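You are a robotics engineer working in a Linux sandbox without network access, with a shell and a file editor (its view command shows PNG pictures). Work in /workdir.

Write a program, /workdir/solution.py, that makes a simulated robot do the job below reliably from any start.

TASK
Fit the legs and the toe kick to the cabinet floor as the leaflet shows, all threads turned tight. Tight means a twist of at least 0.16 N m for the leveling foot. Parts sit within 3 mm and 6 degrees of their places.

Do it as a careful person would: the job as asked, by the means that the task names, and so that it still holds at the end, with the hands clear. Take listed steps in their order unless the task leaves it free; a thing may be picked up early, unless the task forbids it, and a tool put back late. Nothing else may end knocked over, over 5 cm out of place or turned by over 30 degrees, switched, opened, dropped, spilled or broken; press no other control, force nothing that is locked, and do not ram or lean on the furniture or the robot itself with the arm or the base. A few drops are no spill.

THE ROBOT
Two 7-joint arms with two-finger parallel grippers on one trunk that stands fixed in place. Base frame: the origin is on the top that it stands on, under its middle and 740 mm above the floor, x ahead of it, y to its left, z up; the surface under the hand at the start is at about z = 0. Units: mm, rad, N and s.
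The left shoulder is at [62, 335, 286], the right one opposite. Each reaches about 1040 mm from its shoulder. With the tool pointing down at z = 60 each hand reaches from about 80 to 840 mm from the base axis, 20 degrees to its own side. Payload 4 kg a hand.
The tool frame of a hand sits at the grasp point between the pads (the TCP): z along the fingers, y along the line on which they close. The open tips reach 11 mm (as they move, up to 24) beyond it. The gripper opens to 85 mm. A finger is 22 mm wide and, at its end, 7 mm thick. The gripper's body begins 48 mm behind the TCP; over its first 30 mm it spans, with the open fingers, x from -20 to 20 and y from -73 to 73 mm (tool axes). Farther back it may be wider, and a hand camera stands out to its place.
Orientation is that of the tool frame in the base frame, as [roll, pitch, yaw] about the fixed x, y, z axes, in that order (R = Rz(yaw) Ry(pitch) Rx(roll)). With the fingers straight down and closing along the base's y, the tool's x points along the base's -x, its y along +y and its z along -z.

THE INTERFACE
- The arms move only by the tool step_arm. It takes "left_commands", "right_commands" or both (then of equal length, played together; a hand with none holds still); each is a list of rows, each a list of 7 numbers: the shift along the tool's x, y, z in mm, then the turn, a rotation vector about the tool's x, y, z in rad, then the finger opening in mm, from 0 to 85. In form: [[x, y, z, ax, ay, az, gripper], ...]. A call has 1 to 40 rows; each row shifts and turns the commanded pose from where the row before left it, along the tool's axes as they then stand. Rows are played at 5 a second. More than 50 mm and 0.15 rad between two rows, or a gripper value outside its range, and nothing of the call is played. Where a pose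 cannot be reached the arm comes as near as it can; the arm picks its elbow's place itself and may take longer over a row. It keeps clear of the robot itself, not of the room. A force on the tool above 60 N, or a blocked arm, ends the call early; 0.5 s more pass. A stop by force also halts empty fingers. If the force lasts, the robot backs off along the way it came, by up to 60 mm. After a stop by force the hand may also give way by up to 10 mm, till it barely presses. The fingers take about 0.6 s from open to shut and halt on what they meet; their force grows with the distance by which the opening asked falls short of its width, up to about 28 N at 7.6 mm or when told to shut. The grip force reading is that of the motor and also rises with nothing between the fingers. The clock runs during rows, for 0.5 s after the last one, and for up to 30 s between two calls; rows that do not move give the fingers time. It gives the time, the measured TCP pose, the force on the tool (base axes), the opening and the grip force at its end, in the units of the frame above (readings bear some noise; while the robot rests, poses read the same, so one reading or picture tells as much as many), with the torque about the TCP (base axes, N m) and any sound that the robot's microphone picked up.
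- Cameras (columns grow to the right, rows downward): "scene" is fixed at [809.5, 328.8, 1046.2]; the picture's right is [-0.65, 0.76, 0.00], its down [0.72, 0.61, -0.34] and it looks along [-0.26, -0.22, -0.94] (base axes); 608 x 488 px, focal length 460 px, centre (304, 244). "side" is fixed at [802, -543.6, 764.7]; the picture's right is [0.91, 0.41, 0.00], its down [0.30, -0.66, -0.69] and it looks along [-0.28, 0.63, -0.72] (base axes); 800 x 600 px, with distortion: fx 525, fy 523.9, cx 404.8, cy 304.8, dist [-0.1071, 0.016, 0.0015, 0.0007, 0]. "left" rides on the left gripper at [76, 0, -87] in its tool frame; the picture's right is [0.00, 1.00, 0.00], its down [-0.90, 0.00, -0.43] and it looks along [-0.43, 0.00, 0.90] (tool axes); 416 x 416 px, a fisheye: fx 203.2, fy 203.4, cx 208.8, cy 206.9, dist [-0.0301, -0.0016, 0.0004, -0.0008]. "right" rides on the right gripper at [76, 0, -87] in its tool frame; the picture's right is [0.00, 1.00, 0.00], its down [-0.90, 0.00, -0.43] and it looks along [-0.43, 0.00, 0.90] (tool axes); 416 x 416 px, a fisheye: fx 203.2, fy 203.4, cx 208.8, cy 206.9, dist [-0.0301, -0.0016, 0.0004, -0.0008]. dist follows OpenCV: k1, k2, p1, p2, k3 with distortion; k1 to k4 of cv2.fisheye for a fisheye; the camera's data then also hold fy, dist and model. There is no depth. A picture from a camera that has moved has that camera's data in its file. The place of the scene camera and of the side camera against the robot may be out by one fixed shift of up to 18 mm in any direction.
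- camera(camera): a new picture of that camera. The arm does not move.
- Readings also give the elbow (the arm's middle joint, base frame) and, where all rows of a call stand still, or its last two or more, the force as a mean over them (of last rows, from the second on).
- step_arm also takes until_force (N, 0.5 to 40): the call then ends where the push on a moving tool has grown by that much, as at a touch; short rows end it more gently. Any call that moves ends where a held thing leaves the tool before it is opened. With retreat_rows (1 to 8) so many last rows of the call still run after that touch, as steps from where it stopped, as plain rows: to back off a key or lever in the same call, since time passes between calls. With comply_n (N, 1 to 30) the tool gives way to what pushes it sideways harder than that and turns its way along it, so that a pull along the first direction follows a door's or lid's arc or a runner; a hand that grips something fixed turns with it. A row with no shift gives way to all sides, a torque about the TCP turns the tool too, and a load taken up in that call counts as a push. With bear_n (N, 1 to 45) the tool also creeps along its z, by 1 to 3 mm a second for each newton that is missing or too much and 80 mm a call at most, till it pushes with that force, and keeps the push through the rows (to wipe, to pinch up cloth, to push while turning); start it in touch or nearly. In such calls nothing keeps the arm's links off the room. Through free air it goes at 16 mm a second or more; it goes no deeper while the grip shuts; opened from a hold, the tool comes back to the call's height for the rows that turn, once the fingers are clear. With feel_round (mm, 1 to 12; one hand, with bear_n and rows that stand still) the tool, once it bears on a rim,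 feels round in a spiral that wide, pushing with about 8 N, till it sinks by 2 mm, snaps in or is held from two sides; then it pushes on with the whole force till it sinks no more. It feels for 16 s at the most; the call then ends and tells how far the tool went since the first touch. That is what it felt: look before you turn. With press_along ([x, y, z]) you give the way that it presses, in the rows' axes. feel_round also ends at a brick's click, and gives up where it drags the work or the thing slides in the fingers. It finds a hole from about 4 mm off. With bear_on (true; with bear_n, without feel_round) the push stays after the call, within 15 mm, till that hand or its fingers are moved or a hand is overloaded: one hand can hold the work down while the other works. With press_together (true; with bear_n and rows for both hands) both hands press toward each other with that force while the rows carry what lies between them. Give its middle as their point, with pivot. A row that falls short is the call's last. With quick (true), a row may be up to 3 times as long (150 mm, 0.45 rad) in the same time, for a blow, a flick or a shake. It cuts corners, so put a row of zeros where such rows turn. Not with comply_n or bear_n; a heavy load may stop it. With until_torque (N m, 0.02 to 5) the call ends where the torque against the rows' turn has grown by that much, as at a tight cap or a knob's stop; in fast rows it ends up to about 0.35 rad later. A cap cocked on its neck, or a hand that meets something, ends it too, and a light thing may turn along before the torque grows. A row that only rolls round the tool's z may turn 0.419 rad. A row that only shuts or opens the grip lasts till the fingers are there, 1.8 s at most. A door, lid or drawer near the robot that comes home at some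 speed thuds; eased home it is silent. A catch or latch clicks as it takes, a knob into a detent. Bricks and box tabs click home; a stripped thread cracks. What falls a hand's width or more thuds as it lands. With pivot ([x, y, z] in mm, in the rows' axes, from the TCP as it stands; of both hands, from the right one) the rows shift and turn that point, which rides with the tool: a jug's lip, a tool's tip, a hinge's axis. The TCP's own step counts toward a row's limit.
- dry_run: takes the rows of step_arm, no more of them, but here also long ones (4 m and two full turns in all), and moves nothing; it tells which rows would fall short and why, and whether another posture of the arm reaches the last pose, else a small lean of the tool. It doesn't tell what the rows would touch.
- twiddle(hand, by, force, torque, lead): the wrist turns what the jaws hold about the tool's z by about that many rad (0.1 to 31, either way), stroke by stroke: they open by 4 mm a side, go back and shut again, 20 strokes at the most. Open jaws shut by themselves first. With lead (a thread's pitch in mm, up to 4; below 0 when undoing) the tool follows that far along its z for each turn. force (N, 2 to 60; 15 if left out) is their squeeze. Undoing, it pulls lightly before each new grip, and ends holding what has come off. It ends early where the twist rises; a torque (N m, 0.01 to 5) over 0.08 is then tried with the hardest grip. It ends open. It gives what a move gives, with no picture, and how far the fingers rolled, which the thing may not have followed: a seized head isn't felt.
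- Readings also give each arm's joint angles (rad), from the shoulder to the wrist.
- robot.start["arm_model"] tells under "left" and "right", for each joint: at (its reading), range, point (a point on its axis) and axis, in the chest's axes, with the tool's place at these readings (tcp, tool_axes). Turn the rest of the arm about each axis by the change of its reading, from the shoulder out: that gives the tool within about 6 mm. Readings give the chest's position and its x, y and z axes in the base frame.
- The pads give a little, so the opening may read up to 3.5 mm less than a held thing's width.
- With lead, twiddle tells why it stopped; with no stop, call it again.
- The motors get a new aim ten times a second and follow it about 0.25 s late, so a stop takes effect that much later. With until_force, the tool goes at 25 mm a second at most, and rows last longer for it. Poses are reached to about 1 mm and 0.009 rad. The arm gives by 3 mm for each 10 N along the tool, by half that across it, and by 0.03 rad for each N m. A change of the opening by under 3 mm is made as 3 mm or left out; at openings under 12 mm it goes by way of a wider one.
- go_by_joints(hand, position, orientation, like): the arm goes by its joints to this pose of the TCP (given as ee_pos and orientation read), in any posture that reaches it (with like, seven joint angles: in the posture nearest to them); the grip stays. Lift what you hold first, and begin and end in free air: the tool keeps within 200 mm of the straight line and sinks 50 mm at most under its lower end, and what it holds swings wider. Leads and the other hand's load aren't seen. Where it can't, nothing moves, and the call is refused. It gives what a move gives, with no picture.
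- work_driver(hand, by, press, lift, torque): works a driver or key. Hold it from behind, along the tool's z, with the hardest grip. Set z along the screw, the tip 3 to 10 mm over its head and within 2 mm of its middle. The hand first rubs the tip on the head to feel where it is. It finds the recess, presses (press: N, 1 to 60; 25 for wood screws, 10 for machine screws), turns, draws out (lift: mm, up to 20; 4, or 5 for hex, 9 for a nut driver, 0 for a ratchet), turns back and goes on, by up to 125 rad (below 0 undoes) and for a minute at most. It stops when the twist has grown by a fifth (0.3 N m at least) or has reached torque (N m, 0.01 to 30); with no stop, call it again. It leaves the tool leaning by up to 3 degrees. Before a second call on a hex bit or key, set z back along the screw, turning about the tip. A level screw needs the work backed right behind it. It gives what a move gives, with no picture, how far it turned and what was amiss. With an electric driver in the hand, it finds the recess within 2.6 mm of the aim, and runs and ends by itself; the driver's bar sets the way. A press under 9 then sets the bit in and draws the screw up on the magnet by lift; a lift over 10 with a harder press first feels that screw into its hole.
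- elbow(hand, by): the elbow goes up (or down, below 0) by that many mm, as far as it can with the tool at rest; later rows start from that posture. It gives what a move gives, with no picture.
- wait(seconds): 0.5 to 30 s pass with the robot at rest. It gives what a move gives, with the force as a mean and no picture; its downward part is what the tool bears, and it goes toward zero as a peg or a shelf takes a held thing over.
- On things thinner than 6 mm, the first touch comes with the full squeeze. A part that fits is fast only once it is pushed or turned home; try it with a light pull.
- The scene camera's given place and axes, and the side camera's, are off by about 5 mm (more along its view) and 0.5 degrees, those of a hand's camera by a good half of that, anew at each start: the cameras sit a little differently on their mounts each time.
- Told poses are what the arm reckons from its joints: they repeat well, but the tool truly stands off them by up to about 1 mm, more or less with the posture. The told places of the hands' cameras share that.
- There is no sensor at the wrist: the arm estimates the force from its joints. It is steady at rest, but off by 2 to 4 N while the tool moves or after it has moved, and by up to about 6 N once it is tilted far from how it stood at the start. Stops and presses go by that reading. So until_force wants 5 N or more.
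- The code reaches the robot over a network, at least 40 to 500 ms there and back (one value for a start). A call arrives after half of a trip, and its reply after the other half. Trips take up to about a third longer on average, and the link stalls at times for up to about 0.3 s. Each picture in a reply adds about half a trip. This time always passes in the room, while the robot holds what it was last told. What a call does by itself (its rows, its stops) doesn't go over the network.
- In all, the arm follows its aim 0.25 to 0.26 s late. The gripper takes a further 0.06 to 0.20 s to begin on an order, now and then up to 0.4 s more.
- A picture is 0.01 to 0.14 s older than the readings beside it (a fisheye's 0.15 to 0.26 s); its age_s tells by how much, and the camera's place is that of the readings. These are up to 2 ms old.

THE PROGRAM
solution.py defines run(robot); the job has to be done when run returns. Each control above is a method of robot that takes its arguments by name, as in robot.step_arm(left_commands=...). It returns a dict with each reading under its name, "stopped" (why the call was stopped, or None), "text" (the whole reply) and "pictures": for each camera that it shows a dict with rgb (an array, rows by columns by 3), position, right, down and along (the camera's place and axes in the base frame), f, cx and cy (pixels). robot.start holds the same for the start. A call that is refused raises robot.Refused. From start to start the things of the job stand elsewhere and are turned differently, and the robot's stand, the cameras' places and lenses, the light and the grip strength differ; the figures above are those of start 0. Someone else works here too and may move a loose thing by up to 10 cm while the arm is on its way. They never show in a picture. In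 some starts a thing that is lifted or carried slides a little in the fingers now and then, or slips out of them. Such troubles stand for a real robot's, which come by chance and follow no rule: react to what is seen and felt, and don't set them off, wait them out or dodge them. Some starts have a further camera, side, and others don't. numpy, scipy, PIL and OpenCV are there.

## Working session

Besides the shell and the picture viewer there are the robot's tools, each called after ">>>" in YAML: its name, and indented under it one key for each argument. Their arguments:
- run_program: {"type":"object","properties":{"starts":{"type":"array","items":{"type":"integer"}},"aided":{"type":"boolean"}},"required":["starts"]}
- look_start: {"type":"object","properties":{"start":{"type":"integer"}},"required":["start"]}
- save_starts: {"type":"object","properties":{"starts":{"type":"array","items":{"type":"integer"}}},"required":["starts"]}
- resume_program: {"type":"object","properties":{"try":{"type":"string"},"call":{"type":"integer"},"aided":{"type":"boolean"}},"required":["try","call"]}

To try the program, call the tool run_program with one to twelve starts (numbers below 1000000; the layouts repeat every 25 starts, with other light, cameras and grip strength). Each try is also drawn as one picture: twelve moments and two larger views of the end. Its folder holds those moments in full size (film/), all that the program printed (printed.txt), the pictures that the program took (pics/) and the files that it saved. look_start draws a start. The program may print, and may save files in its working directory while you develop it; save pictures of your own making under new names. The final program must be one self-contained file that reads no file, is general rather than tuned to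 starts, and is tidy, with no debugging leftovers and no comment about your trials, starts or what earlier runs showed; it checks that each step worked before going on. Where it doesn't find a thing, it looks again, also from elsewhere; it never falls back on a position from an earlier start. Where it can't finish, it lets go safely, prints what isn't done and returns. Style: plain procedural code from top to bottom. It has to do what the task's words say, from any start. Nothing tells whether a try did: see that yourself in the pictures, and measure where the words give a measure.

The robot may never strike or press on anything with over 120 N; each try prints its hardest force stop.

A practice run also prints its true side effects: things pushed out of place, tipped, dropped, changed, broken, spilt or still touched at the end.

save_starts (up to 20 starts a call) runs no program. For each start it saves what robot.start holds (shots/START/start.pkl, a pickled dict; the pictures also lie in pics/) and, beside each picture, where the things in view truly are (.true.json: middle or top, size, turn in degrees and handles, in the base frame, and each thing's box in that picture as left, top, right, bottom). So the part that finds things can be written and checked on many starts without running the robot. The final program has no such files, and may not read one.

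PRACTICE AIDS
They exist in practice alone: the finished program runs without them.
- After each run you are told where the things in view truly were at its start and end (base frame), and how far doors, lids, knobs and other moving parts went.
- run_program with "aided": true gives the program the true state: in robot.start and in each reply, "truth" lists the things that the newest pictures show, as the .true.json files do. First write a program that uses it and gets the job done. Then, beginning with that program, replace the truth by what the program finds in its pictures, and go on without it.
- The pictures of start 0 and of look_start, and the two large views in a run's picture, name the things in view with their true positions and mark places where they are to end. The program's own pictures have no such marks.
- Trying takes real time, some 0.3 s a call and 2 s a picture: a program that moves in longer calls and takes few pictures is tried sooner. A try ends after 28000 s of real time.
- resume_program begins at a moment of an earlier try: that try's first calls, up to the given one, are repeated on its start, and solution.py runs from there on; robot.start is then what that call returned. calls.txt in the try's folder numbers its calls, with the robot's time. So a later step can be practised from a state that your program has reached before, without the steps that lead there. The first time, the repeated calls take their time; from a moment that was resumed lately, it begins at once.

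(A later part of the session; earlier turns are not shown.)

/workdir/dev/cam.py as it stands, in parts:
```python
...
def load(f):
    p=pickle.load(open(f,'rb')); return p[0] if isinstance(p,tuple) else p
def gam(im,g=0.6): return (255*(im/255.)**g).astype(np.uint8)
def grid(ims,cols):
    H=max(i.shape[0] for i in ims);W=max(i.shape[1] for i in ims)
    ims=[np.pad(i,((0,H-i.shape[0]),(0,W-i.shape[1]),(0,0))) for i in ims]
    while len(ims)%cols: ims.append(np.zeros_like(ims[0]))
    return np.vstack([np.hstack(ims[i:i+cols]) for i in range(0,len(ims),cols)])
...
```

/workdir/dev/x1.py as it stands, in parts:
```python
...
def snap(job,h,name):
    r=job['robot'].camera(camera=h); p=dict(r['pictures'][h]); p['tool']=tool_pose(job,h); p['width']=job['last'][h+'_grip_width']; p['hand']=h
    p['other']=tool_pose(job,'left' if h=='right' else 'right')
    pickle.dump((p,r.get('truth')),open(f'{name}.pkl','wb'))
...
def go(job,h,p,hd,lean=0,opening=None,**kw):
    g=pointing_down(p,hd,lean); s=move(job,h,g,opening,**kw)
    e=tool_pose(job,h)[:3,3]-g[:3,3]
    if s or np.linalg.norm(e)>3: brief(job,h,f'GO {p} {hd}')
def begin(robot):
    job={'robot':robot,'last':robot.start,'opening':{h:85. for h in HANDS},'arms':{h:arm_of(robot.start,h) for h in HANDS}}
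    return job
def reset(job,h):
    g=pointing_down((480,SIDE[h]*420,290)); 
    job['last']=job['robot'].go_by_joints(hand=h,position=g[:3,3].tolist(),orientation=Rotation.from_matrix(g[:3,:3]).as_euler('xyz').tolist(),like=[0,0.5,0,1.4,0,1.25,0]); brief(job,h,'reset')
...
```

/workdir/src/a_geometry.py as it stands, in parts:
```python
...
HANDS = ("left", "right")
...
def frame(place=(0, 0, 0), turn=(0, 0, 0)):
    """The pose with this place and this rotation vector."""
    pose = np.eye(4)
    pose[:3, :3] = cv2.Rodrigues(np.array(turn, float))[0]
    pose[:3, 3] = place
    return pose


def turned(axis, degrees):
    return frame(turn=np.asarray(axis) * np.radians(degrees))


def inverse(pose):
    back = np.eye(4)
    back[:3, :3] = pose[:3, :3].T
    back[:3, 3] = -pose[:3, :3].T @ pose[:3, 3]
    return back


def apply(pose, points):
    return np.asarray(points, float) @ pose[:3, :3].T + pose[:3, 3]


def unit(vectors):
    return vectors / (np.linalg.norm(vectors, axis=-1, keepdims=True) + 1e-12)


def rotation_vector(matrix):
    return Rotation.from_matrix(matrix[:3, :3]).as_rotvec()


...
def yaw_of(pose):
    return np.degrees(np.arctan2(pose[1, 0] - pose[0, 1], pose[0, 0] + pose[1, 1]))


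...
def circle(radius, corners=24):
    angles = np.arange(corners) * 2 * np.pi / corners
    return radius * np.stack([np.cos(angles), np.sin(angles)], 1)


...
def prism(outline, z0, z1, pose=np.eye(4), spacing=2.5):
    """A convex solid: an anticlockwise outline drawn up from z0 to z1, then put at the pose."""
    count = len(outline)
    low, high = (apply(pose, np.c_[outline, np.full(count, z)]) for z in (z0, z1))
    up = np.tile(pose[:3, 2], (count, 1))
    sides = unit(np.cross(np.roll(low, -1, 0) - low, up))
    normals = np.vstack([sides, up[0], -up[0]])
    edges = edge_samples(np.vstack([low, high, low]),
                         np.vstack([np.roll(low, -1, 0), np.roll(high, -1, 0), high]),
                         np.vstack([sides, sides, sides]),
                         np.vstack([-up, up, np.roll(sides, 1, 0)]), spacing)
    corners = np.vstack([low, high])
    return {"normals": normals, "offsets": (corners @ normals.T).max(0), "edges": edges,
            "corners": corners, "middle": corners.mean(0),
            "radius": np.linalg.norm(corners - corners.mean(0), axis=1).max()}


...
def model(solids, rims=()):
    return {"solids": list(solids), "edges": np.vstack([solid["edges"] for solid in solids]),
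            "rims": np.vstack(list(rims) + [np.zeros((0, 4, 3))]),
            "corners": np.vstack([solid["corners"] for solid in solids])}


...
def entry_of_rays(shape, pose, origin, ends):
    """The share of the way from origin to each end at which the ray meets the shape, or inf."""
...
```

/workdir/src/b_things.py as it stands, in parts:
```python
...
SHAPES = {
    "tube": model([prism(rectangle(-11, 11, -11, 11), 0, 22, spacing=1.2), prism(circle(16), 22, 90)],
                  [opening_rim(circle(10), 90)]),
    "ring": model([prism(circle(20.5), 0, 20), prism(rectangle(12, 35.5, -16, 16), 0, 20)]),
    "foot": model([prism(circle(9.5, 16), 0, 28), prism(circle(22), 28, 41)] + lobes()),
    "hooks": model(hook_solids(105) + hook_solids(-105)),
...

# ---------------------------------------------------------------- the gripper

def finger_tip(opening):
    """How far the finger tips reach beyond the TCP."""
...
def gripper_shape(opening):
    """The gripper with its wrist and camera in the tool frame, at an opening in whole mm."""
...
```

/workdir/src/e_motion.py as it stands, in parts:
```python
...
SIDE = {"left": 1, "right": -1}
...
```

View /workdir/v.png

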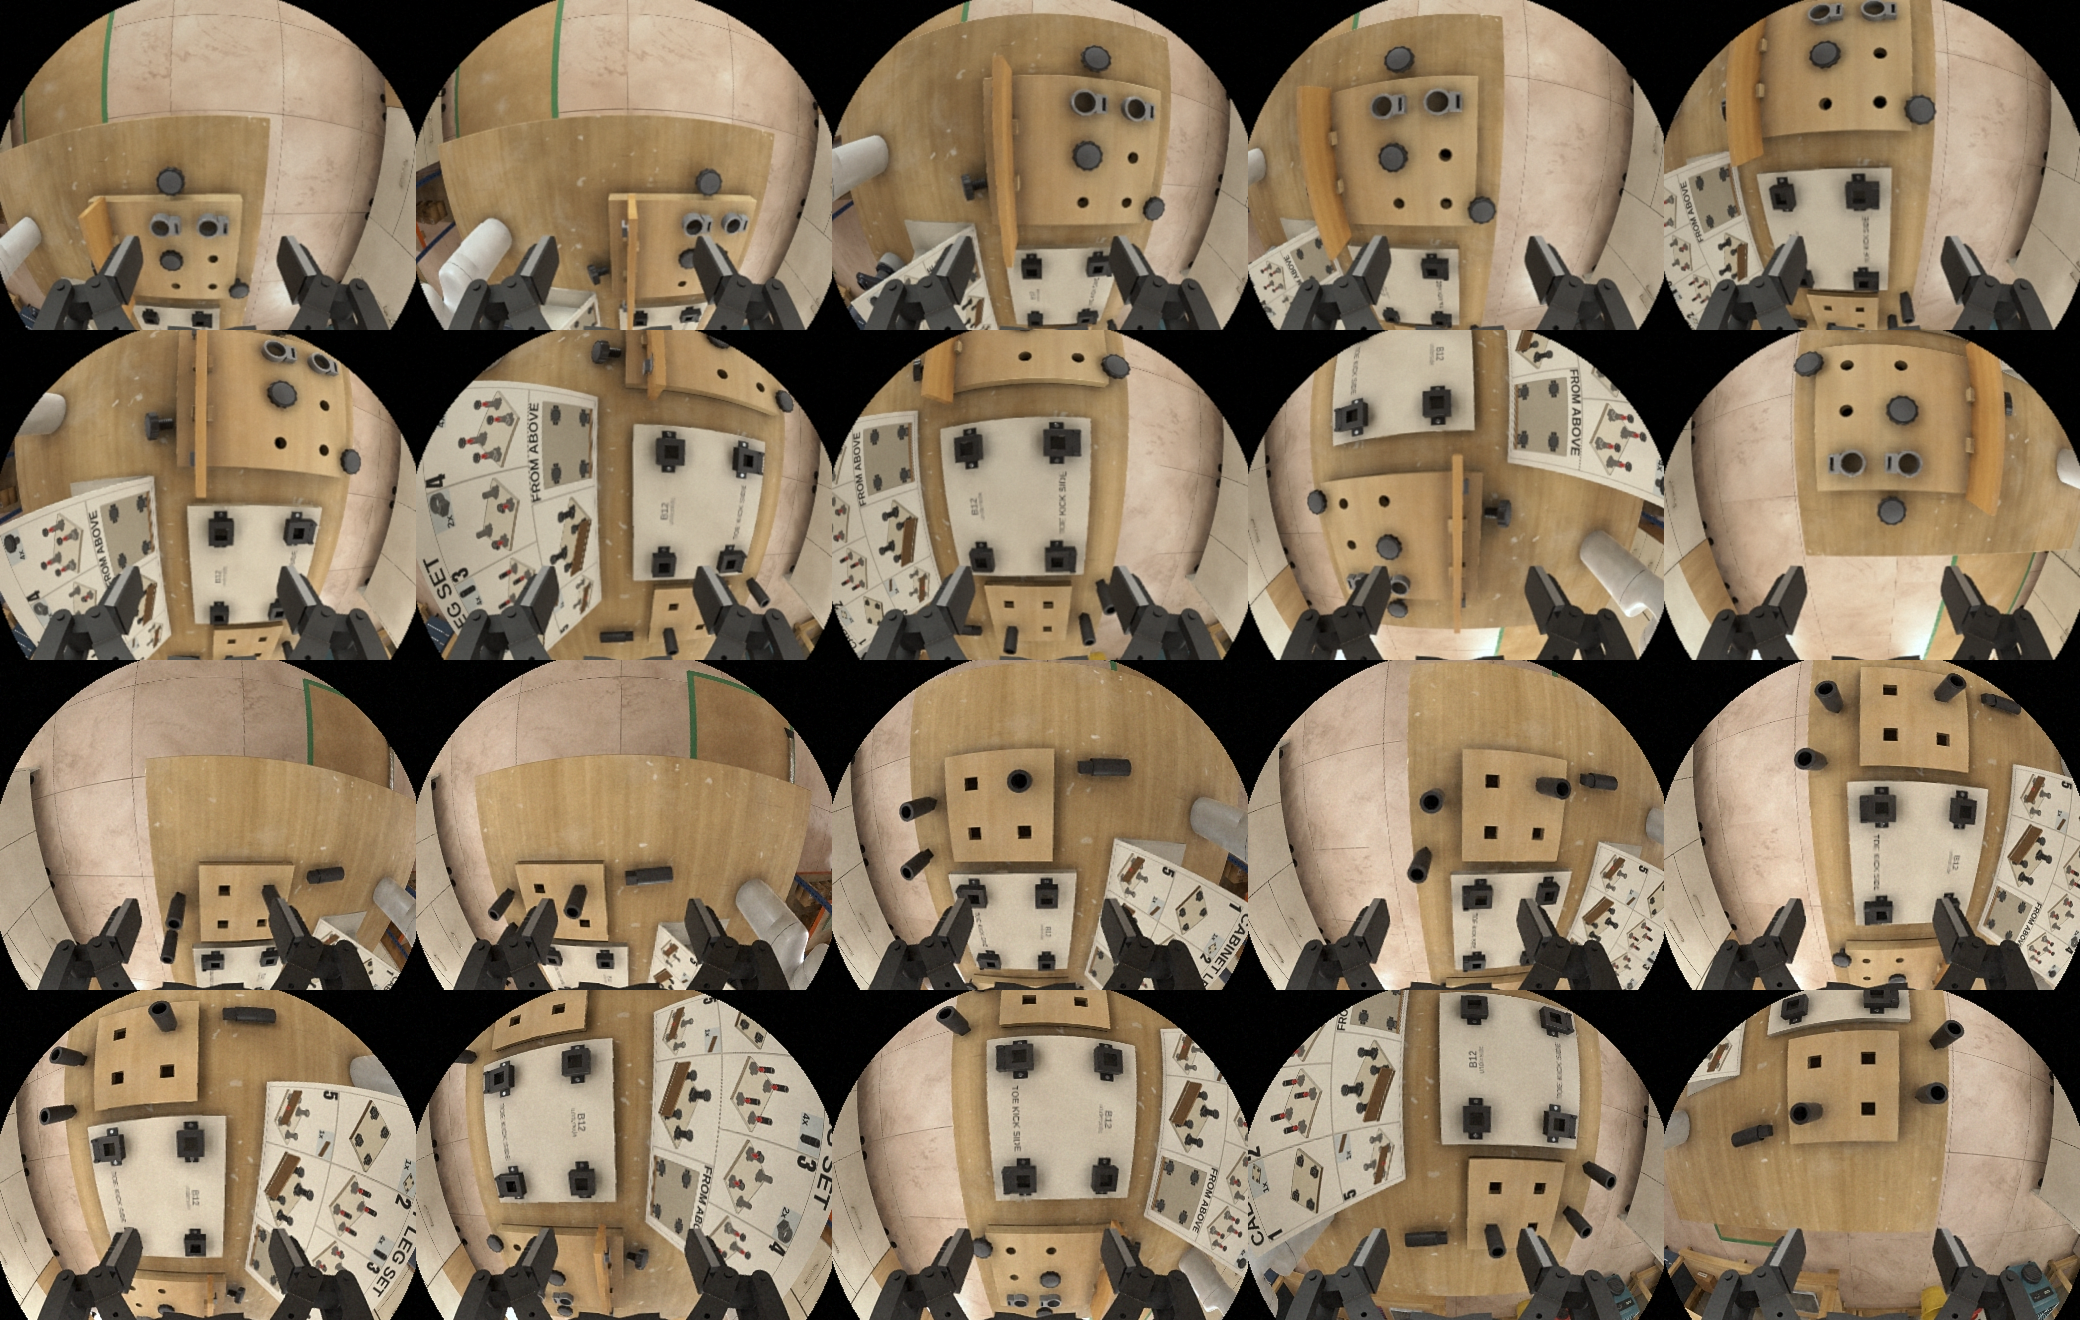

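```bash
cd /workdir
cat > src/c_sight.py <<'E'


# ---------------------------------------------------------------- pictures

def project(view, points, camera=None):
    """Where points lie in a hand camera's fisheye picture."""
    camera = view["camera"] if camera is None else camera
    local = (points - camera[:3, 3]) @ camera[:3, :3]
    off_axis = np.hypot(local[..., 0], local[..., 1]) + 1e-9
    angle = np.minimum(np.arctan2(off_axis, local[..., 2]), 1.5)
    k, square = view["dist"], angle * angle
    scale = angle * (1 + square * (k[0] + square * (k[1] + square * (k[2] + square * k[3])))) / off_axis
    return local[..., :2] * scale[..., None] * view["focal"] + view["centre"]


def sample(image, pixels, smooth=cv2.INTER_LINEAR):
    """The image's values at a two-dimensional array of pixels; zero outside it."""
    return cv2.remap(image, pixels.astype(np.float32), None, smooth)


def paint(mask, view, shape, pose, corner=(0, 0), lowest=-np.inf):
    """Fills the shape's silhouette into a mask whose top left pixel is that corner of the picture."""
    points = apply(pose, shape["hull"])
    points[:, 2] = np.maximum(points[:, 2], lowest)
    pixels = np.round((project(view, points) - corner) * 16).astype(np.int32)
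    for first, last in shape["spans"]:
        cv2.fillConvexPoly(mask, cv2.convexHull(pixels[first:last]), 1, cv2.LINE_8, 4)
    return mask


def widened(mask, pixels):
    return cv2.dilate(mask, cv2.getStructuringElement(cv2.MORPH_ELLIPSE, (2 * pixels + 1,) * 2))


def view_of(picture, hand, tool, opening):
    told = frame(picture["position"])
    axes = np.stack([picture["right"], picture["down"], picture["along"]], 1)
    told[:3, :3] = Rotation.from_matrix(axes).as_matrix()
    return {"hand": hand, "told": told, "camera": told, "tool": tool, "opening": opening,
            "rgb": picture["rgb"], "dist": np.array(picture["dist"], float),
            "focal": np.array([picture["f"], picture.get("fy", picture["f"])], float),
            "centre": np.array([picture["cx"], picture["cy"]], float)}


def unhidden(view, margin):
    """The pixels inside the lens circle that the own gripper leaves free."""
    height, width = view["rgb"].shape[:2]
    gripper = gripper_shape(int(np.clip(round(view["opening"]), 0, 85)))["seen"]
    hidden = widened(paint(np.zeros((height, width), np.uint8), view, gripper, view["tool"]), margin)
    rows, columns = np.ogrid[:height, :width]
    return (hidden == 0) & (np.hypot(columns - width / 2, rows - height / 2) < 0.475 * width)


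def wood_colour(views):
    """The colour that this camera gives the table's wood."""
    spots = np.stack(np.meshgrid(np.arange(200, 680, 10), np.arange(-520, 520, 10), [0]), -1)[:, :, 0]
    colours = []
    for view in views:
        pixels = project(view, spots)
        colours.append(sample(view["rgb"], pixels)[sample(unhidden(view, 12).astype(np.uint8), pixels) > 0])
    colours = np.vstack(colours).astype(float)
    warmth = (colours[:, 0] - colours[:, 2]) / (colours[:, 0] + colours[:, 2] + 20)
    return np.median(colours[warmth > np.median(warmth)], axis=0)


def develop(job, view):
    """Adds the camera's true pose and the maps that the searches use.

    light: about 1 for wood and the white panel, under 0.5 for the grey and black parts.
    """
    view["camera"] = view["told"] @ job["mounts"][view["hand"]]
    red, green, blue = np.moveaxis(cv2.GaussianBlur(view["rgb"].astype(np.float32), (0, 0), 0.7)
                                   / job["wood"][view["hand"]].astype(np.float32), 2, 0)
    bright = (red + green + blue) / 3
    woody = (1.75 * red - blue) / 0.75
    view["light"] = 0.5 * woody + 0.5 * bright
    view["dark"] = np.clip((0.68 - view["light"]) / 0.2, 0, 1)
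    view["white"] = np.clip((blue - 1.5) / 0.4, 0, 1) * np.clip((blue / (red + 0.05) - 1.2) / 0.15, 0, 1)
    view["free"] = unhidden(view, 3).astype(np.float32)
    return view


# ---------------------------------------------------------------- fitting a model to its edges

def outline(shape, pose, view, others):
    """The points of the shape's visible outline and rims (own frame), and the way out of it."""
    eye = view["camera"][:3, 3]
    own_eye = apply(inverse(pose), eye)
    edges, rims = shape["edges"], shape["rims"]
    facing = np.einsum("nij,nj->ni", edges[:, 2:], edges[:, 0] - own_eye)
    edges = edges[facing[:, 0] * facing[:, 1] < 0]
    rims = rims[(rims[:, 2] * unit(rims[:, 0] - own_eye)).sum(1) < -0.3]
    both = np.vstack([edges, rims])
    points, is_edge = both[:, 0], np.arange(len(both)) < len(edges)
    out = unit(np.cross(both[:, 1], points - own_eye))
    out *= np.sign((out * (both[:, 3] + both[:, 2] * is_edge[:, None])).sum(1))[:, None]
    pixel = np.linalg.norm(points - own_eye, axis=1, keepdims=True) / view["focal"][0]
    beside = apply(pose, points + 3 * pixel * out)
    good = np.where(is_edge, np.isinf(entry_of_rays(shape, pose, eye, beside))
                    & np.isinf(entry_of_rays(shape, pose, eye, apply(pose, points + 0.3 * out))),
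                    entry_of_rays(shape, pose, eye, apply(pose, points)) > 0.995)
    for other in others:
        entry = entry_of_rays(SHAPES[other["kind"]], other["pose"], eye, beside)
        good &= entry > 0.995
        if other["kind"] in DARK_PARTS:
            good &= ~is_edge | np.isinf(entry_of_rays(SHAPES[DARK_PARTS[other["kind"]]],
                                                      other["pose"], eye, beside))
    return points[good], out[good]


def find_edges(view, points, out, reach, either_way):
    """Looks along the way out for the step from dark to light. Gives pixel, normal and weight."""
    pixels = project(view, points)
    normals = unit(project(view, points + 0.5 * out) - pixels)
    steps = np.arange(-reach, reach + 0.01, 0.5)
    track = pixels[:, None] + normals[:, None] * steps[:, None]
    slope = np.gradient(sample(view["light"], track, cv2.INTER_CUBIC), 0.5, axis=1)
    if either_way:
        slope = 2 * np.abs(slope)
    best = (slope * np.exp(-0.5 * (steps / reach) ** 2))[:, 1:-1].argmax(1) + 1
    before, peak, after = (slope[np.arange(len(best)), best + shift] for shift in (-1, 0, 1))
    offset = steps[best] + np.clip(0.25 * (before - after) / np.minimum(before - 2 * peak + after, -1e-6),
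                                   -0.5, 0.5)
    free = sample(view["free"], track).min(1) > 0.99
    weight = (peak >= np.maximum(before, after)) * np.clip((peak - 0.025) / 0.06, 0, 1)
    return (pixels + normals * offset[:, None])[free], normals[free], weight[free], free


def solve(shape, poses_at, views, slack, reaches, others=(), either_way=False):
    """Finds the values for which poses_at(values, view) = (camera, thing) fits the edges.

    slack tells how far from zero each value may well be. Also gives the share of the outline
    that lies on an edge in the end.
    """
    slack = np.array(slack, float)
    values, nudges, matched = np.zeros(len(slack)), np.diag(np.minimum(slack * 0.01, 1e-2)), 0
    for reach in reaches:
        matrix, pull = np.diag(slack ** -2), -values * slack ** -2
        good = total = 0
        for view in views:
            camera, pose = poses_at(values, view)
            moved = dict(view, camera=camera)
            points, out = outline(shape, pose, moved, others)
            if len(points) < 4:
                continue
            found, normals, weight, free = find_edges(moved, apply(pose, points), out @ pose[:3, :3].T,
                                                      reach, either_way)
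            misses = np.array([((found - project(view, apply(pose, points[free]), camera)) * normals).sum(1)
                               for camera, pose in (poses_at(values + nudge, view)
                                                    for nudge in [0, *nudges])])
            rates = (misses[0] - misses[1:]) / nudges.diagonal()[:, None]
            good, total = good + (weight * (np.abs(misses[0]) < 1)).sum(), total + len(weight)
            weight = weight / (1 + (5 * misses[0] / reach) ** 2)
            matrix += (rates * weight) @ rates.T
            pull += (rates * weight) @ misses[0]
        values = values + np.linalg.solve(matrix, pull)
        matched = good / max(total, 30)
    return values, matched


def fit(kind, pose, views, slack, others=(), about=None, reaches=(5, 4, 3, 2.5, 2.5), either_way=False):
    """Fits a thing's pose. slack: mm along and degrees round the axes of the frame `about`."""
    if about is None:
        about = frame(apply(pose, SHAPES[kind]["middle"]))
    local = inverse(about) @ pose

    def poses_at(values, view):
        return view["camera"], about @ frame(values[:3], np.radians(values[3:])) @ local

    values, matched = solve(SHAPES[kind], poses_at, views, slack, reaches, others, either_way)
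    return poses_at(values, views[0])[1], matched


def calibrate(job, hand, floor, views):
    """Finds how the hand's camera sits on its mount, together with the floor's pose."""
    def poses_at(values, view):
        return (view["camera"] @ frame(values[:3], np.radians(values[3:6])),
                floor @ frame((*values[6:8], 0), Z * np.radians(values[8])))

    values, matched = solve(SHAPES["sockets"], poses_at, views, [4, 4, 5, 0.4, 0.4, 0.4, 15, 15, 5],
                            (9, 8, 6, 4, 3, 2.5, 2.5))
    job["mounts"][hand] = job["mounts"][hand] @ frame(values[:3], np.radians(values[3:6]))
    return poses_at(values, views[0])[1], matched
E
python3 - <<'E'
s=open('src/a_geometry.py').read()
s=s.replace('''            "corners": corners, "middle": corners.mean(0),
            "radius": np.linalg.norm(corners - corners.mean(0), axis=1).max()}''','''            "hull": np.vstack([corners, edges[::4, 0]]) if radius > 50 else corners,
            "middle": corners.mean(0), "radius": radius}''')
s=s.replace('''    corners = np.vstack([low, high])
''','''    corners = np.vstack([low, high])
    radius = np.linalg.norm(corners - corners.mean(0), axis=1).max()
''')
s=s.replace('''    return {"solids": list(solids), "edges": np.vstack([solid["edges"] for solid in solids]),
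            "rims": np.vstack(list(rims) + [np.zeros((0, 4, 3))]),
            "corners": np.vstack([solid["corners"] for solid in solids])}''','''    hull = np.vstack([solid["hull"] for solid in solids])
    ends = np.cumsum([len(solid["hull"]) for solid in solids])
    middle = (hull.min(0) + hull.max(0)) / 2
    return {"solids": list(solids), "edges": np.vstack([solid["edges"] for solid in solids]),
            "rims": np.vstack(list(rims) + [np.zeros((0, 4, 3))]),
            "hull": hull, "spans": list(zip(np.r_[0, ends[:-1]], ends)), "middle": middle,
            "radius": np.linalg.norm(hull - middle, axis=1).max()}''')
open('src/a_geometry.py','w').write(s)
s=open('src/b_things.py').read()
s=s.replace('''

# ---------------------------------------------------------------- the gripper''','''DARK_PARTS = {"tube": "tube", "ring": "ring", "foot": "foot", "floor": "sockets", "board": "hooks"}


# ---------------------------------------------------------------- the gripper''')
open('src/b_things.py','w').write(s)
E
cat > dev/lib.py <<'E'
import glob,pickle,sys,time
for _f in sorted(glob.glob('/workdir/src/[a-z]_*.py')): exec(compile(open(_f).read(),_f,'exec'))
sys.path.insert(0,'/workdir/dev')
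from cam import gam,grid
np.set_printoptions(precision=2,suppress=True,linewidth=200)
def loadview(f):
    p,t=pickle.load(open(f,'rb')); v=view_of(p,p['hand'],p['tool'],p['width']); v['truth']=t; v['name']=f.split('/')[-1][:-4]; return v
def loadrun(d):
    job={'mounts':{h:np.eye(4) for h in HANDS}}
    sv=[loadview(f) for f in sorted(glob.glob(d+'/sv_*.pkl'))]; cal=[loadview(f) for f in sorted(glob.glob(d+'/cal_*.pkl'))]
    job['wood']={h:wood_colour([v for v in sv if v['hand']==h]) for h in HANDS}
    for v in sv+cal: develop(job,v)
    T={}
    for v in sv+cal:
        for o in v['truth']: T.setdefault((o['name'],tuple(np.round(np.array(o['centre'])/30))),o)
    return job,sv,cal,list(T.values())
RUNS=['/workdir/runs/012_start26']+sorted(glob.glob('/workdir/runs/013_*'))
def overlay(v,things,s=2,others=()):
    im=cv2.resize(gam(v['rgb'][...,::-1],0.7),None,fx=s,fy=s,interpolation=cv2.INTER_CUBIC)
    for k,T in things:
        P,o=outline(SHAPES[k],T,v,others)
        for a in project(v,apply(T,P)): cv2.circle(im,tuple(((a+.5)*s).astype(int)),1 if s>2 else 0,(0,255,0),-1)
    return im
def crop(im,v,p,s,size):
    c=(project(v,np.array(p,float))*s).astype(int).clip(size//2,416*s-size//2); return im[c[1]-size//2:c[1]+size//2,c[0]-size//2:c[0]+size//2]
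E
cat > dev/t1.py <<'E'
from lib import *
ims=[]
for d in RUNS:
    job,sv,cal,T=loadrun(d); f=[o for o in T if o['name']=='cabinet floor'][0]
    F=frame(np.array(f['centre'])*[1,1,0]+[4,-3,0])@turned(Z,f['yaw']-90+1)
    for h in HANDS:
        t=time.time(); vs=[v for v in cal+sv if v['hand']==h]; G,m=calibrate(job,h,F,vs); M=job['mounts'][h]
        print(d[-7:],h,job['wood'][h],f['centre'][:2],f['yaw']-90,G[:2,3],round(yaw_of(G),2),'m',round(m,2),M[:3,3],np.degrees(rotation_vector(M)),round(time.time()-t,1))
        for v in vs: develop(job,v)
        print('     ',*[ (fit('sockets',G,[v],[3,3,.01,.01,.01,1])[0]-G)[:2,3].round(1) for v in vs[:5]+vs[10:13]])
    for v in (sv[2],sv[17]): ims+= [v['rgb'][:330,:,::-1],np.dstack([v['white'],v['dark']*v['free'],v['dark']])[:330]*255]
cv2.imwrite('/workdir/v.png',grid([i.astype(np.uint8) for i in ims[:16]],4))
E
cd dev; python3 t1.py
```

```text
start26 left [148. 119.  78.] [495.0, -43.0] 1.0 [494.96 -42.11] 0.86 m 0.8 [-1.69  2.52  1.63] [0.21 0.39 0.12] 0.6
      [-0.1  0.3] [-0.2 -0.1] [-0.1 -0. ] [ 0.1 -0.1] [ 0.3 -0.4] [-0.4  0.3] [0.1 0.4] [ 0.  -0.1]
start26 right [155. 125.  85.] [495.0, -43.0] 1.0 [496.17 -43.94] 0.92 m 0.87 [ 1.97  0.72 -6.88] [0.08 0.44 0.08] 0.6
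      [-0.1  0.2] [ 0.2 -0.2] [-0.  -0.4] [-0.1 -0.2] [-0.1  0.1] [ 0.  -0.4] [-0.   0.2] [-0.2  0.2]
start28 left [181. 137.  86.] [519.0, -45.0] 0.0 [518.52 -44.36] 0.43 m 0.67 [-4.38  2.69  0.06] [0.57 0.03 0.18] 0.3
      [-0.1 -0.5] [0.2 0.1] [-0.2 -0.2] [ 0.3 -0. ] [0.2 0.1] [ 0.3 -0. ] [0.3 1. ] [-0.3  0. ]
start28 right [164. 129.  86.] [519.0, -45.0] 0.0 [519.77 -46.36] 0.47 m 0.82 [ 0.57 -0.08 -2.25] [0.26 0.22 0.25] 0.3
      [-0. -0.] [-0.1  0.1] [-0.1 -0.5] [-0.4 -0.1] [-0.2 -0.2] [-0.2  0. ] [ 0.3 -0.1] [ 0.4 -0.4]
start29 left [152. 123.  83.] [527.0, -32.0] 0.0 [525.63 -31.12] -0.27 m 0.68 [-0.67  2.57  3.03] [ 0.26  0.19 -0.16] 0.3
      [ 0.  -0.9] [-0.3  0.3] [-0.3 -0.2] [ 0. -0.] [ 0.2 -0.2] [-0.4  0.4] [1.1 0.4] [0.3 0.2]
start29 right [155. 129.  86.] [527.0, -32.0] 0.0 [527.89 -33.12] -0.33 m 0.88 [1.59 4.12 3.26] [ 0.05 -0.25 -0.14] 0.3
      [0.3 0.2] [-0.2 -0.1] [0. 0.] [-0.4 -0.1] [-0.1  0. ] [-0.3 -0.4] [ 0.1 -0.1] [0.7 0.7]
start39 left [161. 122.  83.] [510.0, -20.0] 0.0 [510.3  -18.32] 0.04 m 0.78 [-1.9   0.58  4.1 ] [-0.25  0.24 -0.01] 0.3
      [-0.1 -0.3] [0.2 0.2] [ 0.  -0.3] [ 0.1 -0.2] [ 0.2 -0. ] [-0.   0.3] [-0.1  0.5] [ 0.2 -0.2]
start39 right [156. 122.  81.] [510.0, -20.0] 0.0 [509.88 -20.76] 0.02 m 0.87 [-0.52  2.18 -7.33] [-0.14  0.08 -0.22] 0.3
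      [0.  0.2] [ 0.1 -0.1] [-0.3 -0.1] [-0.2 -0.2] [0. 0.] [-0.4  0. ] [ 0.1 -0.2] [0.2 0.2]
start44 left [126. 104.  68.] [500.0, 19.0] 0.0 [501.34  19.91] 0.19 m 0.9 [-1.39 -0.24 -6.14] [-0.24  0.31 -0.01] 0.3
      [-0.  -0.2] [-0.3  0.1] [ 0.1 -0.1] [-0.  -0.2] [ 0.1 -0.1] [0.  0.2] [0.4 0.3] [-0.2  0.1]
start44 right [184. 156. 109.] [500.0, 19.0] 0.0 [500.17  18.48] 0.26 m 0.79 [ 0.06  2.34 -1.37] [ 0.36  0.43 -0.08] 0.3
      [-0.2  0.3] [0.2 0. ] [-0.3 -0.3] [-0. -0.] [-0.1 -0.2] [0.3 0.1] [ 0.  -0.1] [ 0.1 -0.4]
start46 left [189. 143.  94.] [478.0, -34.0] -1.0 [476.95 -35.11] -1.22 m 0.68 [ 1.29  2.98 -1.01] [ 0.09 -0.   -0.  ] 0.4
      [-0.1 -0.5] [0.2 0.1] [-0.1 -0.1] [0.2 0.1] [-0.2 -0.5] [-0.5  0.2] [-0.2  1. ] [ 0.  -0.1]
start46 right [212. 170. 112.] [478.0, -34.0] -1.0 [478.91 -33.7 ] -1.24 m 0.73 [ 0.62  1.24 -9.03] [-0.2   0.21  0.04] 0.4
      [-0.2  0.1] [ 0.2 -0. ] [-0. -0.] [-0.4 -0.1] [-0.  -0.2] [-0.2 -0.1] [ 0.2 -0.2] [0.2 0.2]
start49 left [172. 142.  92.] [482.0, 12.0] -5.0 [481.82  12.92] -4.96 m 0.68 [1.69 0.8  2.43] [-0.09  0.18  0.01] 0.4
      [-0.  -0.5] [-0.2 -0. ] [-0.4  0. ] [-0. -0.] [0.  0.3] [0.4 0.3] [0.8 1. ] [0.1 0.3]
start49 right [170. 134.  85.] [482.0, 12.0] -5.0 [483.1  12.1] -5.04 m 0.75 [-1.47  0.35 -1.61] [-0.02  0.4  -0.21] 0.3
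      [0.  0.4] [ 0.3 -0.2] [-0.2  0.1] [-0. -0.] [0.  0.1] [0.2 0.2] [ 0.5 -0.4] [-0.1 -0.3]
```

View /workdir/v.png

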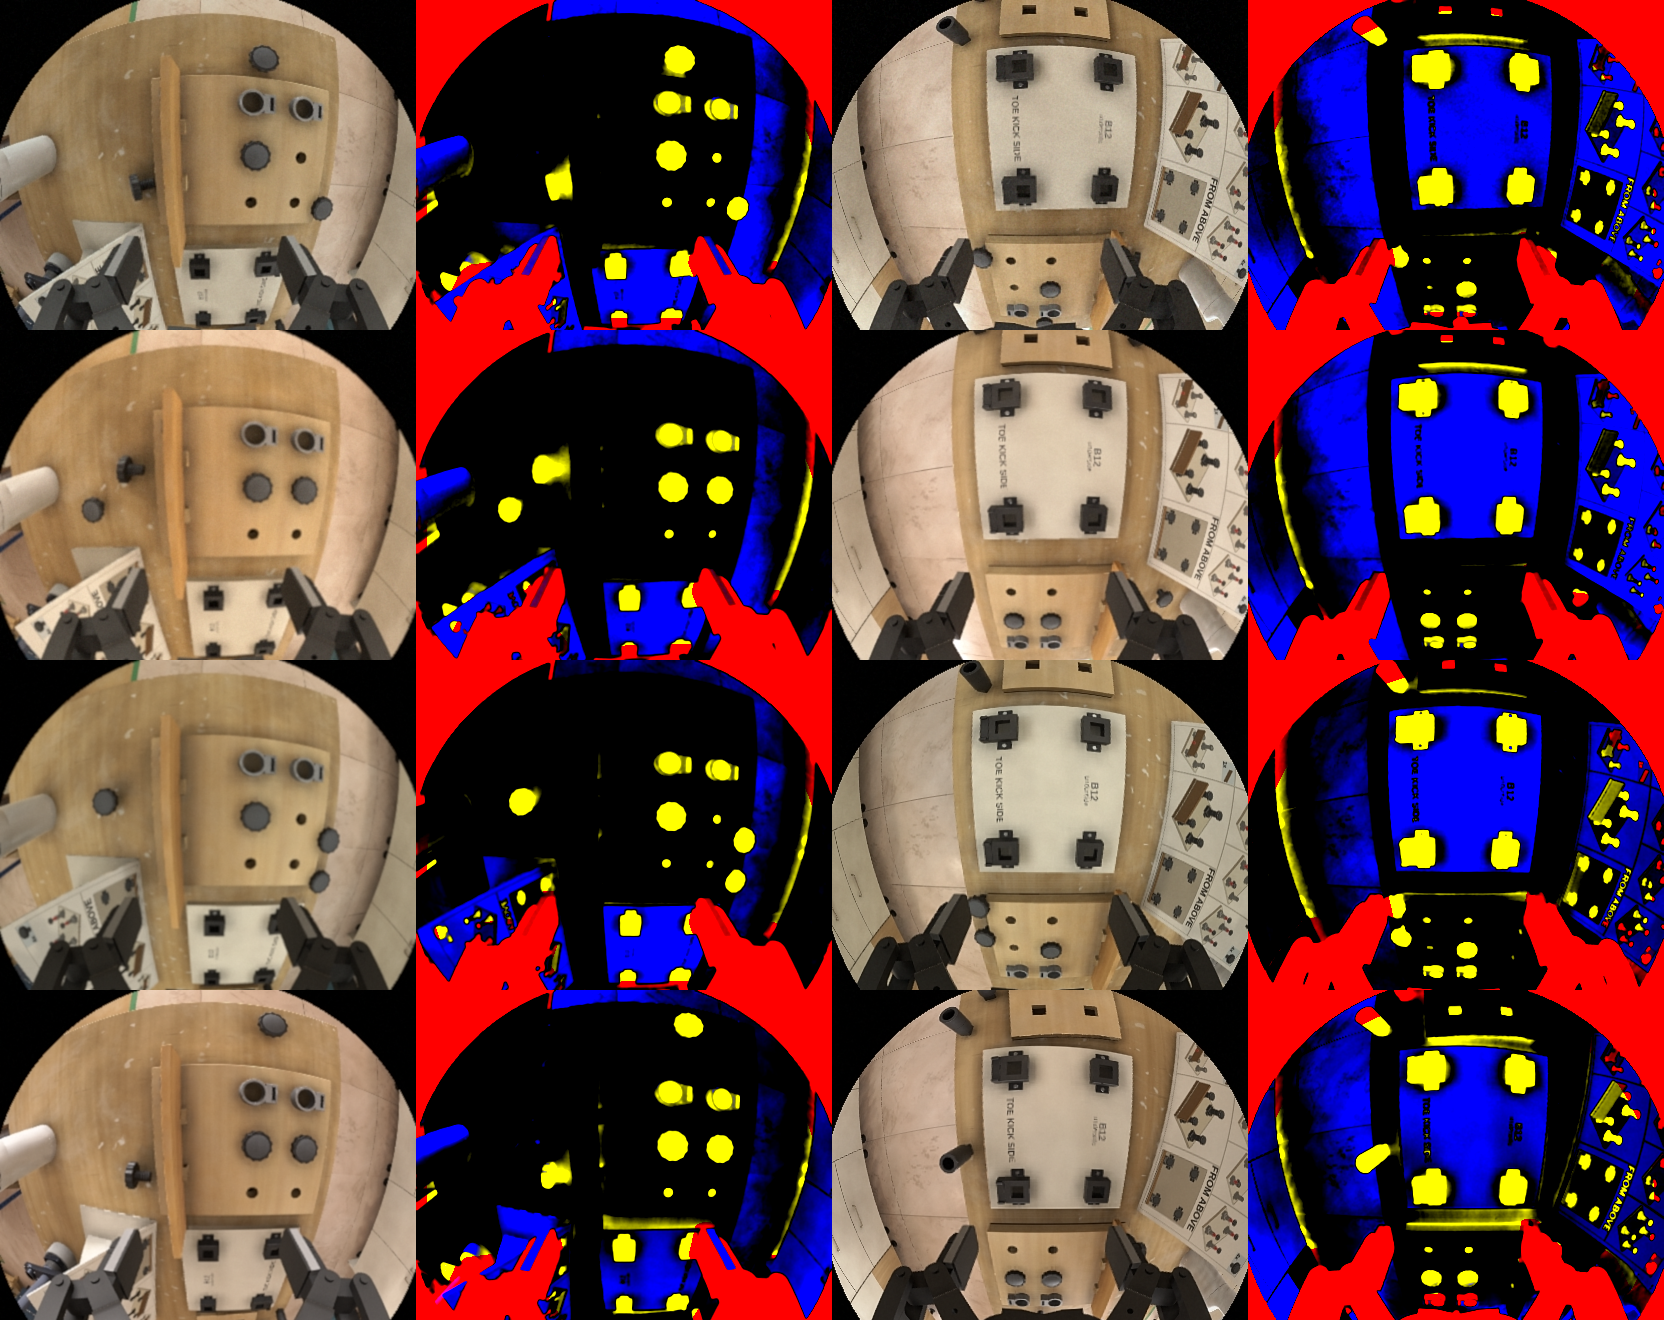

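```bash
cd /workdir; cat > dev/x2run.py <<'E'
def run(robot):
    job=begin(robot)
    for h in HANDS:
        go(job,h,(480,SIDE[h]*420,290),0); reset(job,h)
    h='left'; n=0
    def look(h,tag,L):
        for i,(p,hd,ln) in enumerate(L):
            go(job,h,p,hd,ln); snap(job,h,f'{tag}{i}')
    look(h,'ring',[((520,390,200),0,0),((520,390,95),0,0),((460,390,95),0,0),((555,320,95),90,0),((555,390,95),90,0),((555,400,95),-90,0),((580,390,100),0,-20),((580,390,220),0,0)])
    look(h,'hook',[((420,400,200),0,0),((370,400,175),180-45,0),((390,400,155),130,-20),((400,400,155),130,0),((385,330,155),90,0),((360,380,155),90,0),((385,240,155),-90,0),((370,190,155),-120,0),((390,190,155),-135,0),((400,290,220),-90,0)])
    look(h,'foot',[((300,290,160),-90,-15),((300,250,160),-90,-15),((310,200,160),90,-15),((350,250,160),0,-25),((480,400,220),0,0),((527,400,90),90,0),((527,480,90),90,0),((480,470,90),0,0),((480,420,290),0,0)])
    h='right'
    look(h,'tube',[((400,-394,200),0,0),((330,-330,110),-90,-10),((360,-400,110),-90,-10),((350,-450,110),90,-10),((400,-400,130),0,-20),((480,-340,200),0,0),((620,-340,135),0,0),((640,-340,135),-90,0),((560,-340,135),0,0),((640,-330,135),90,0),((480,-420,290),0,0)])
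E
cat src/a_geometry.py src/b_things.py src/e_motion.py dev/x1.py dev/x2run.py > solution.py
```

```text
(no output)
```

>>> run_program:
  starts: [26]
  aided: true

```text
start 26: the program ran to its end; ended at 114 s after 80 calls; force stops 0; side effects: none; picture: runs/014_start26/film.png
truly, at the start (base frame, mm): cabinet floor middle [495.0, -43.0, 23.0], turned 91.0 degrees; leg tube middle [649.0, -337.0, 45.0], turned 153.0 degrees; leg tube middle [676.0, -230.0, 45.0], turned -59.0 degrees; leg tube middle [465.0, -365.0, 49.0], turned 90.0 degrees; leg tube middle [329.0, -394.0, 16.0], turned 96.0 degrees; toe kick ring middle [598.0, 390.0, 44.0], turned 90.0 degrees; toe kick ring middle [513.0, 390.0, 44.0], turned 90.0 degrees; toe kick board middle [385.0, 295.0, 77.0], turned 90.0 degrees; leveling foot middle [661.0, 210.0, 26.0], turned -167.0 degrees; leveling foot middle [527.0, 470.0, 21.0], turned -2.0 degrees; leveling foot middle [320.0, 247.0, 18.0], turned 73.0 degrees; leveling foot middle [515.0, 305.0, 27.0], turned 90.0 degrees; foot rack middle [500.0, 305.0, 26.0], turned 90.0 degrees; cabinet leg leaflet middle [203.0, -50.0, 133.0], turned 89.0 degrees; leg stand middle [510.0, -320.0, 10.0], turned 90.0 degrees
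truly, at the end (base frame, mm): cabinet floor middle [495.0, -43.0, 23.0], turned 91.0 degrees; leg tube middle [649.0, -337.0, 45.0], turned 153.0 degrees; leg tube middle [676.0, -230.0, 45.0], turned -59.0 degrees; leg tube middle [465.0, -365.0, 49.0], turned 90.0 degrees; leg tube middle [329.0, -394.0, 16.0], turned 96.0 degrees; toe kick ring middle [598.0, 390.0, 44.0], turned 90.0 degrees; toe kick ring middle [513.0, 390.0, 44.0], turned 90.0 degrees; toe kick board middle [385.0, 295.0, 77.0], turned 90.0 degrees; leveling foot middle [661.0, 210.0, 26.0], turned -167.0 degrees; leveling foot middle [527.0, 470.0, 21.0], turned -2.0 degrees; leveling foot middle [320.0, 247.0, 18.0], turned 73.0 degrees; leveling foot middle [515.0, 305.0, 27.0], turned 90.0 degrees; foot rack middle [500.0, 305.0, 26.0], turned 90.0 degrees; leg stand middle [510.0, -320.0, 10.0], turned 90.0 degrees
[7.5] reset p=[480.2, 419.6, 290.5] o=[-3.141, 0.004, -0.004] F=[-1.2, 1.1, -0.7] T=[-0.22, -0.03, 0.0] w=85.0 q=[-0.202, 0.311, 0.014, 1.539, -0.003, 1.295, 0.222]
[13.9] reset p=[480.0, -420.2, 290.2] o=[-3.138, 0.002, 0.002] F=[-0.7, 4.6, -0.1] T=[-0.73, -0.07, 0.0] w=85.0 q=[-0.199, 0.309, 0.024, 1.543, -0.01, 1.293, 0.227]
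```

```bash
cd /workdir/dev; cat > t2.py <<'E'
from lib import *
job,sv,cal,T=loadrun(RUNS[0]); F=frame((495,-43,0))@turned(Z,1)
for h in HANDS: calibrate(job,h,F,[v for v in cal+sv if v['hand']==h])
V={f.split('/')[-1][:-4]:develop(job,loadview(f)) for f in glob.glob('/workdir/runs/014_start26/*.pkl')}
def C(n,p,s=4,size=360,things=()): return crop(overlay(V[n],things,s),V[n],p,s,size)
if __name__=='__main__':
    ims=[C(f'hook{i}',(378,400,85)) for i in (1,2,3,4,5)]+[C(f'hook{i}',(378,190,85)) for i in (6,7,8)]+[C(f'ring{i}',(595,390,44)) for i in (1,3,5,6)]+[C(f'foot{i}',(320,247,18)) for i in (0,1,3)]+[C('foot6',(527,470,21))]+[C(f'tube{i}',(329,-394,16),3) for i in (1,2,3)]+[C('tube7',(649,-337,45),3)]
    cv2.imwrite('/workdir/v.png',grid(ims,5))
E
python3 t2.py
```

```text
(no output)
```

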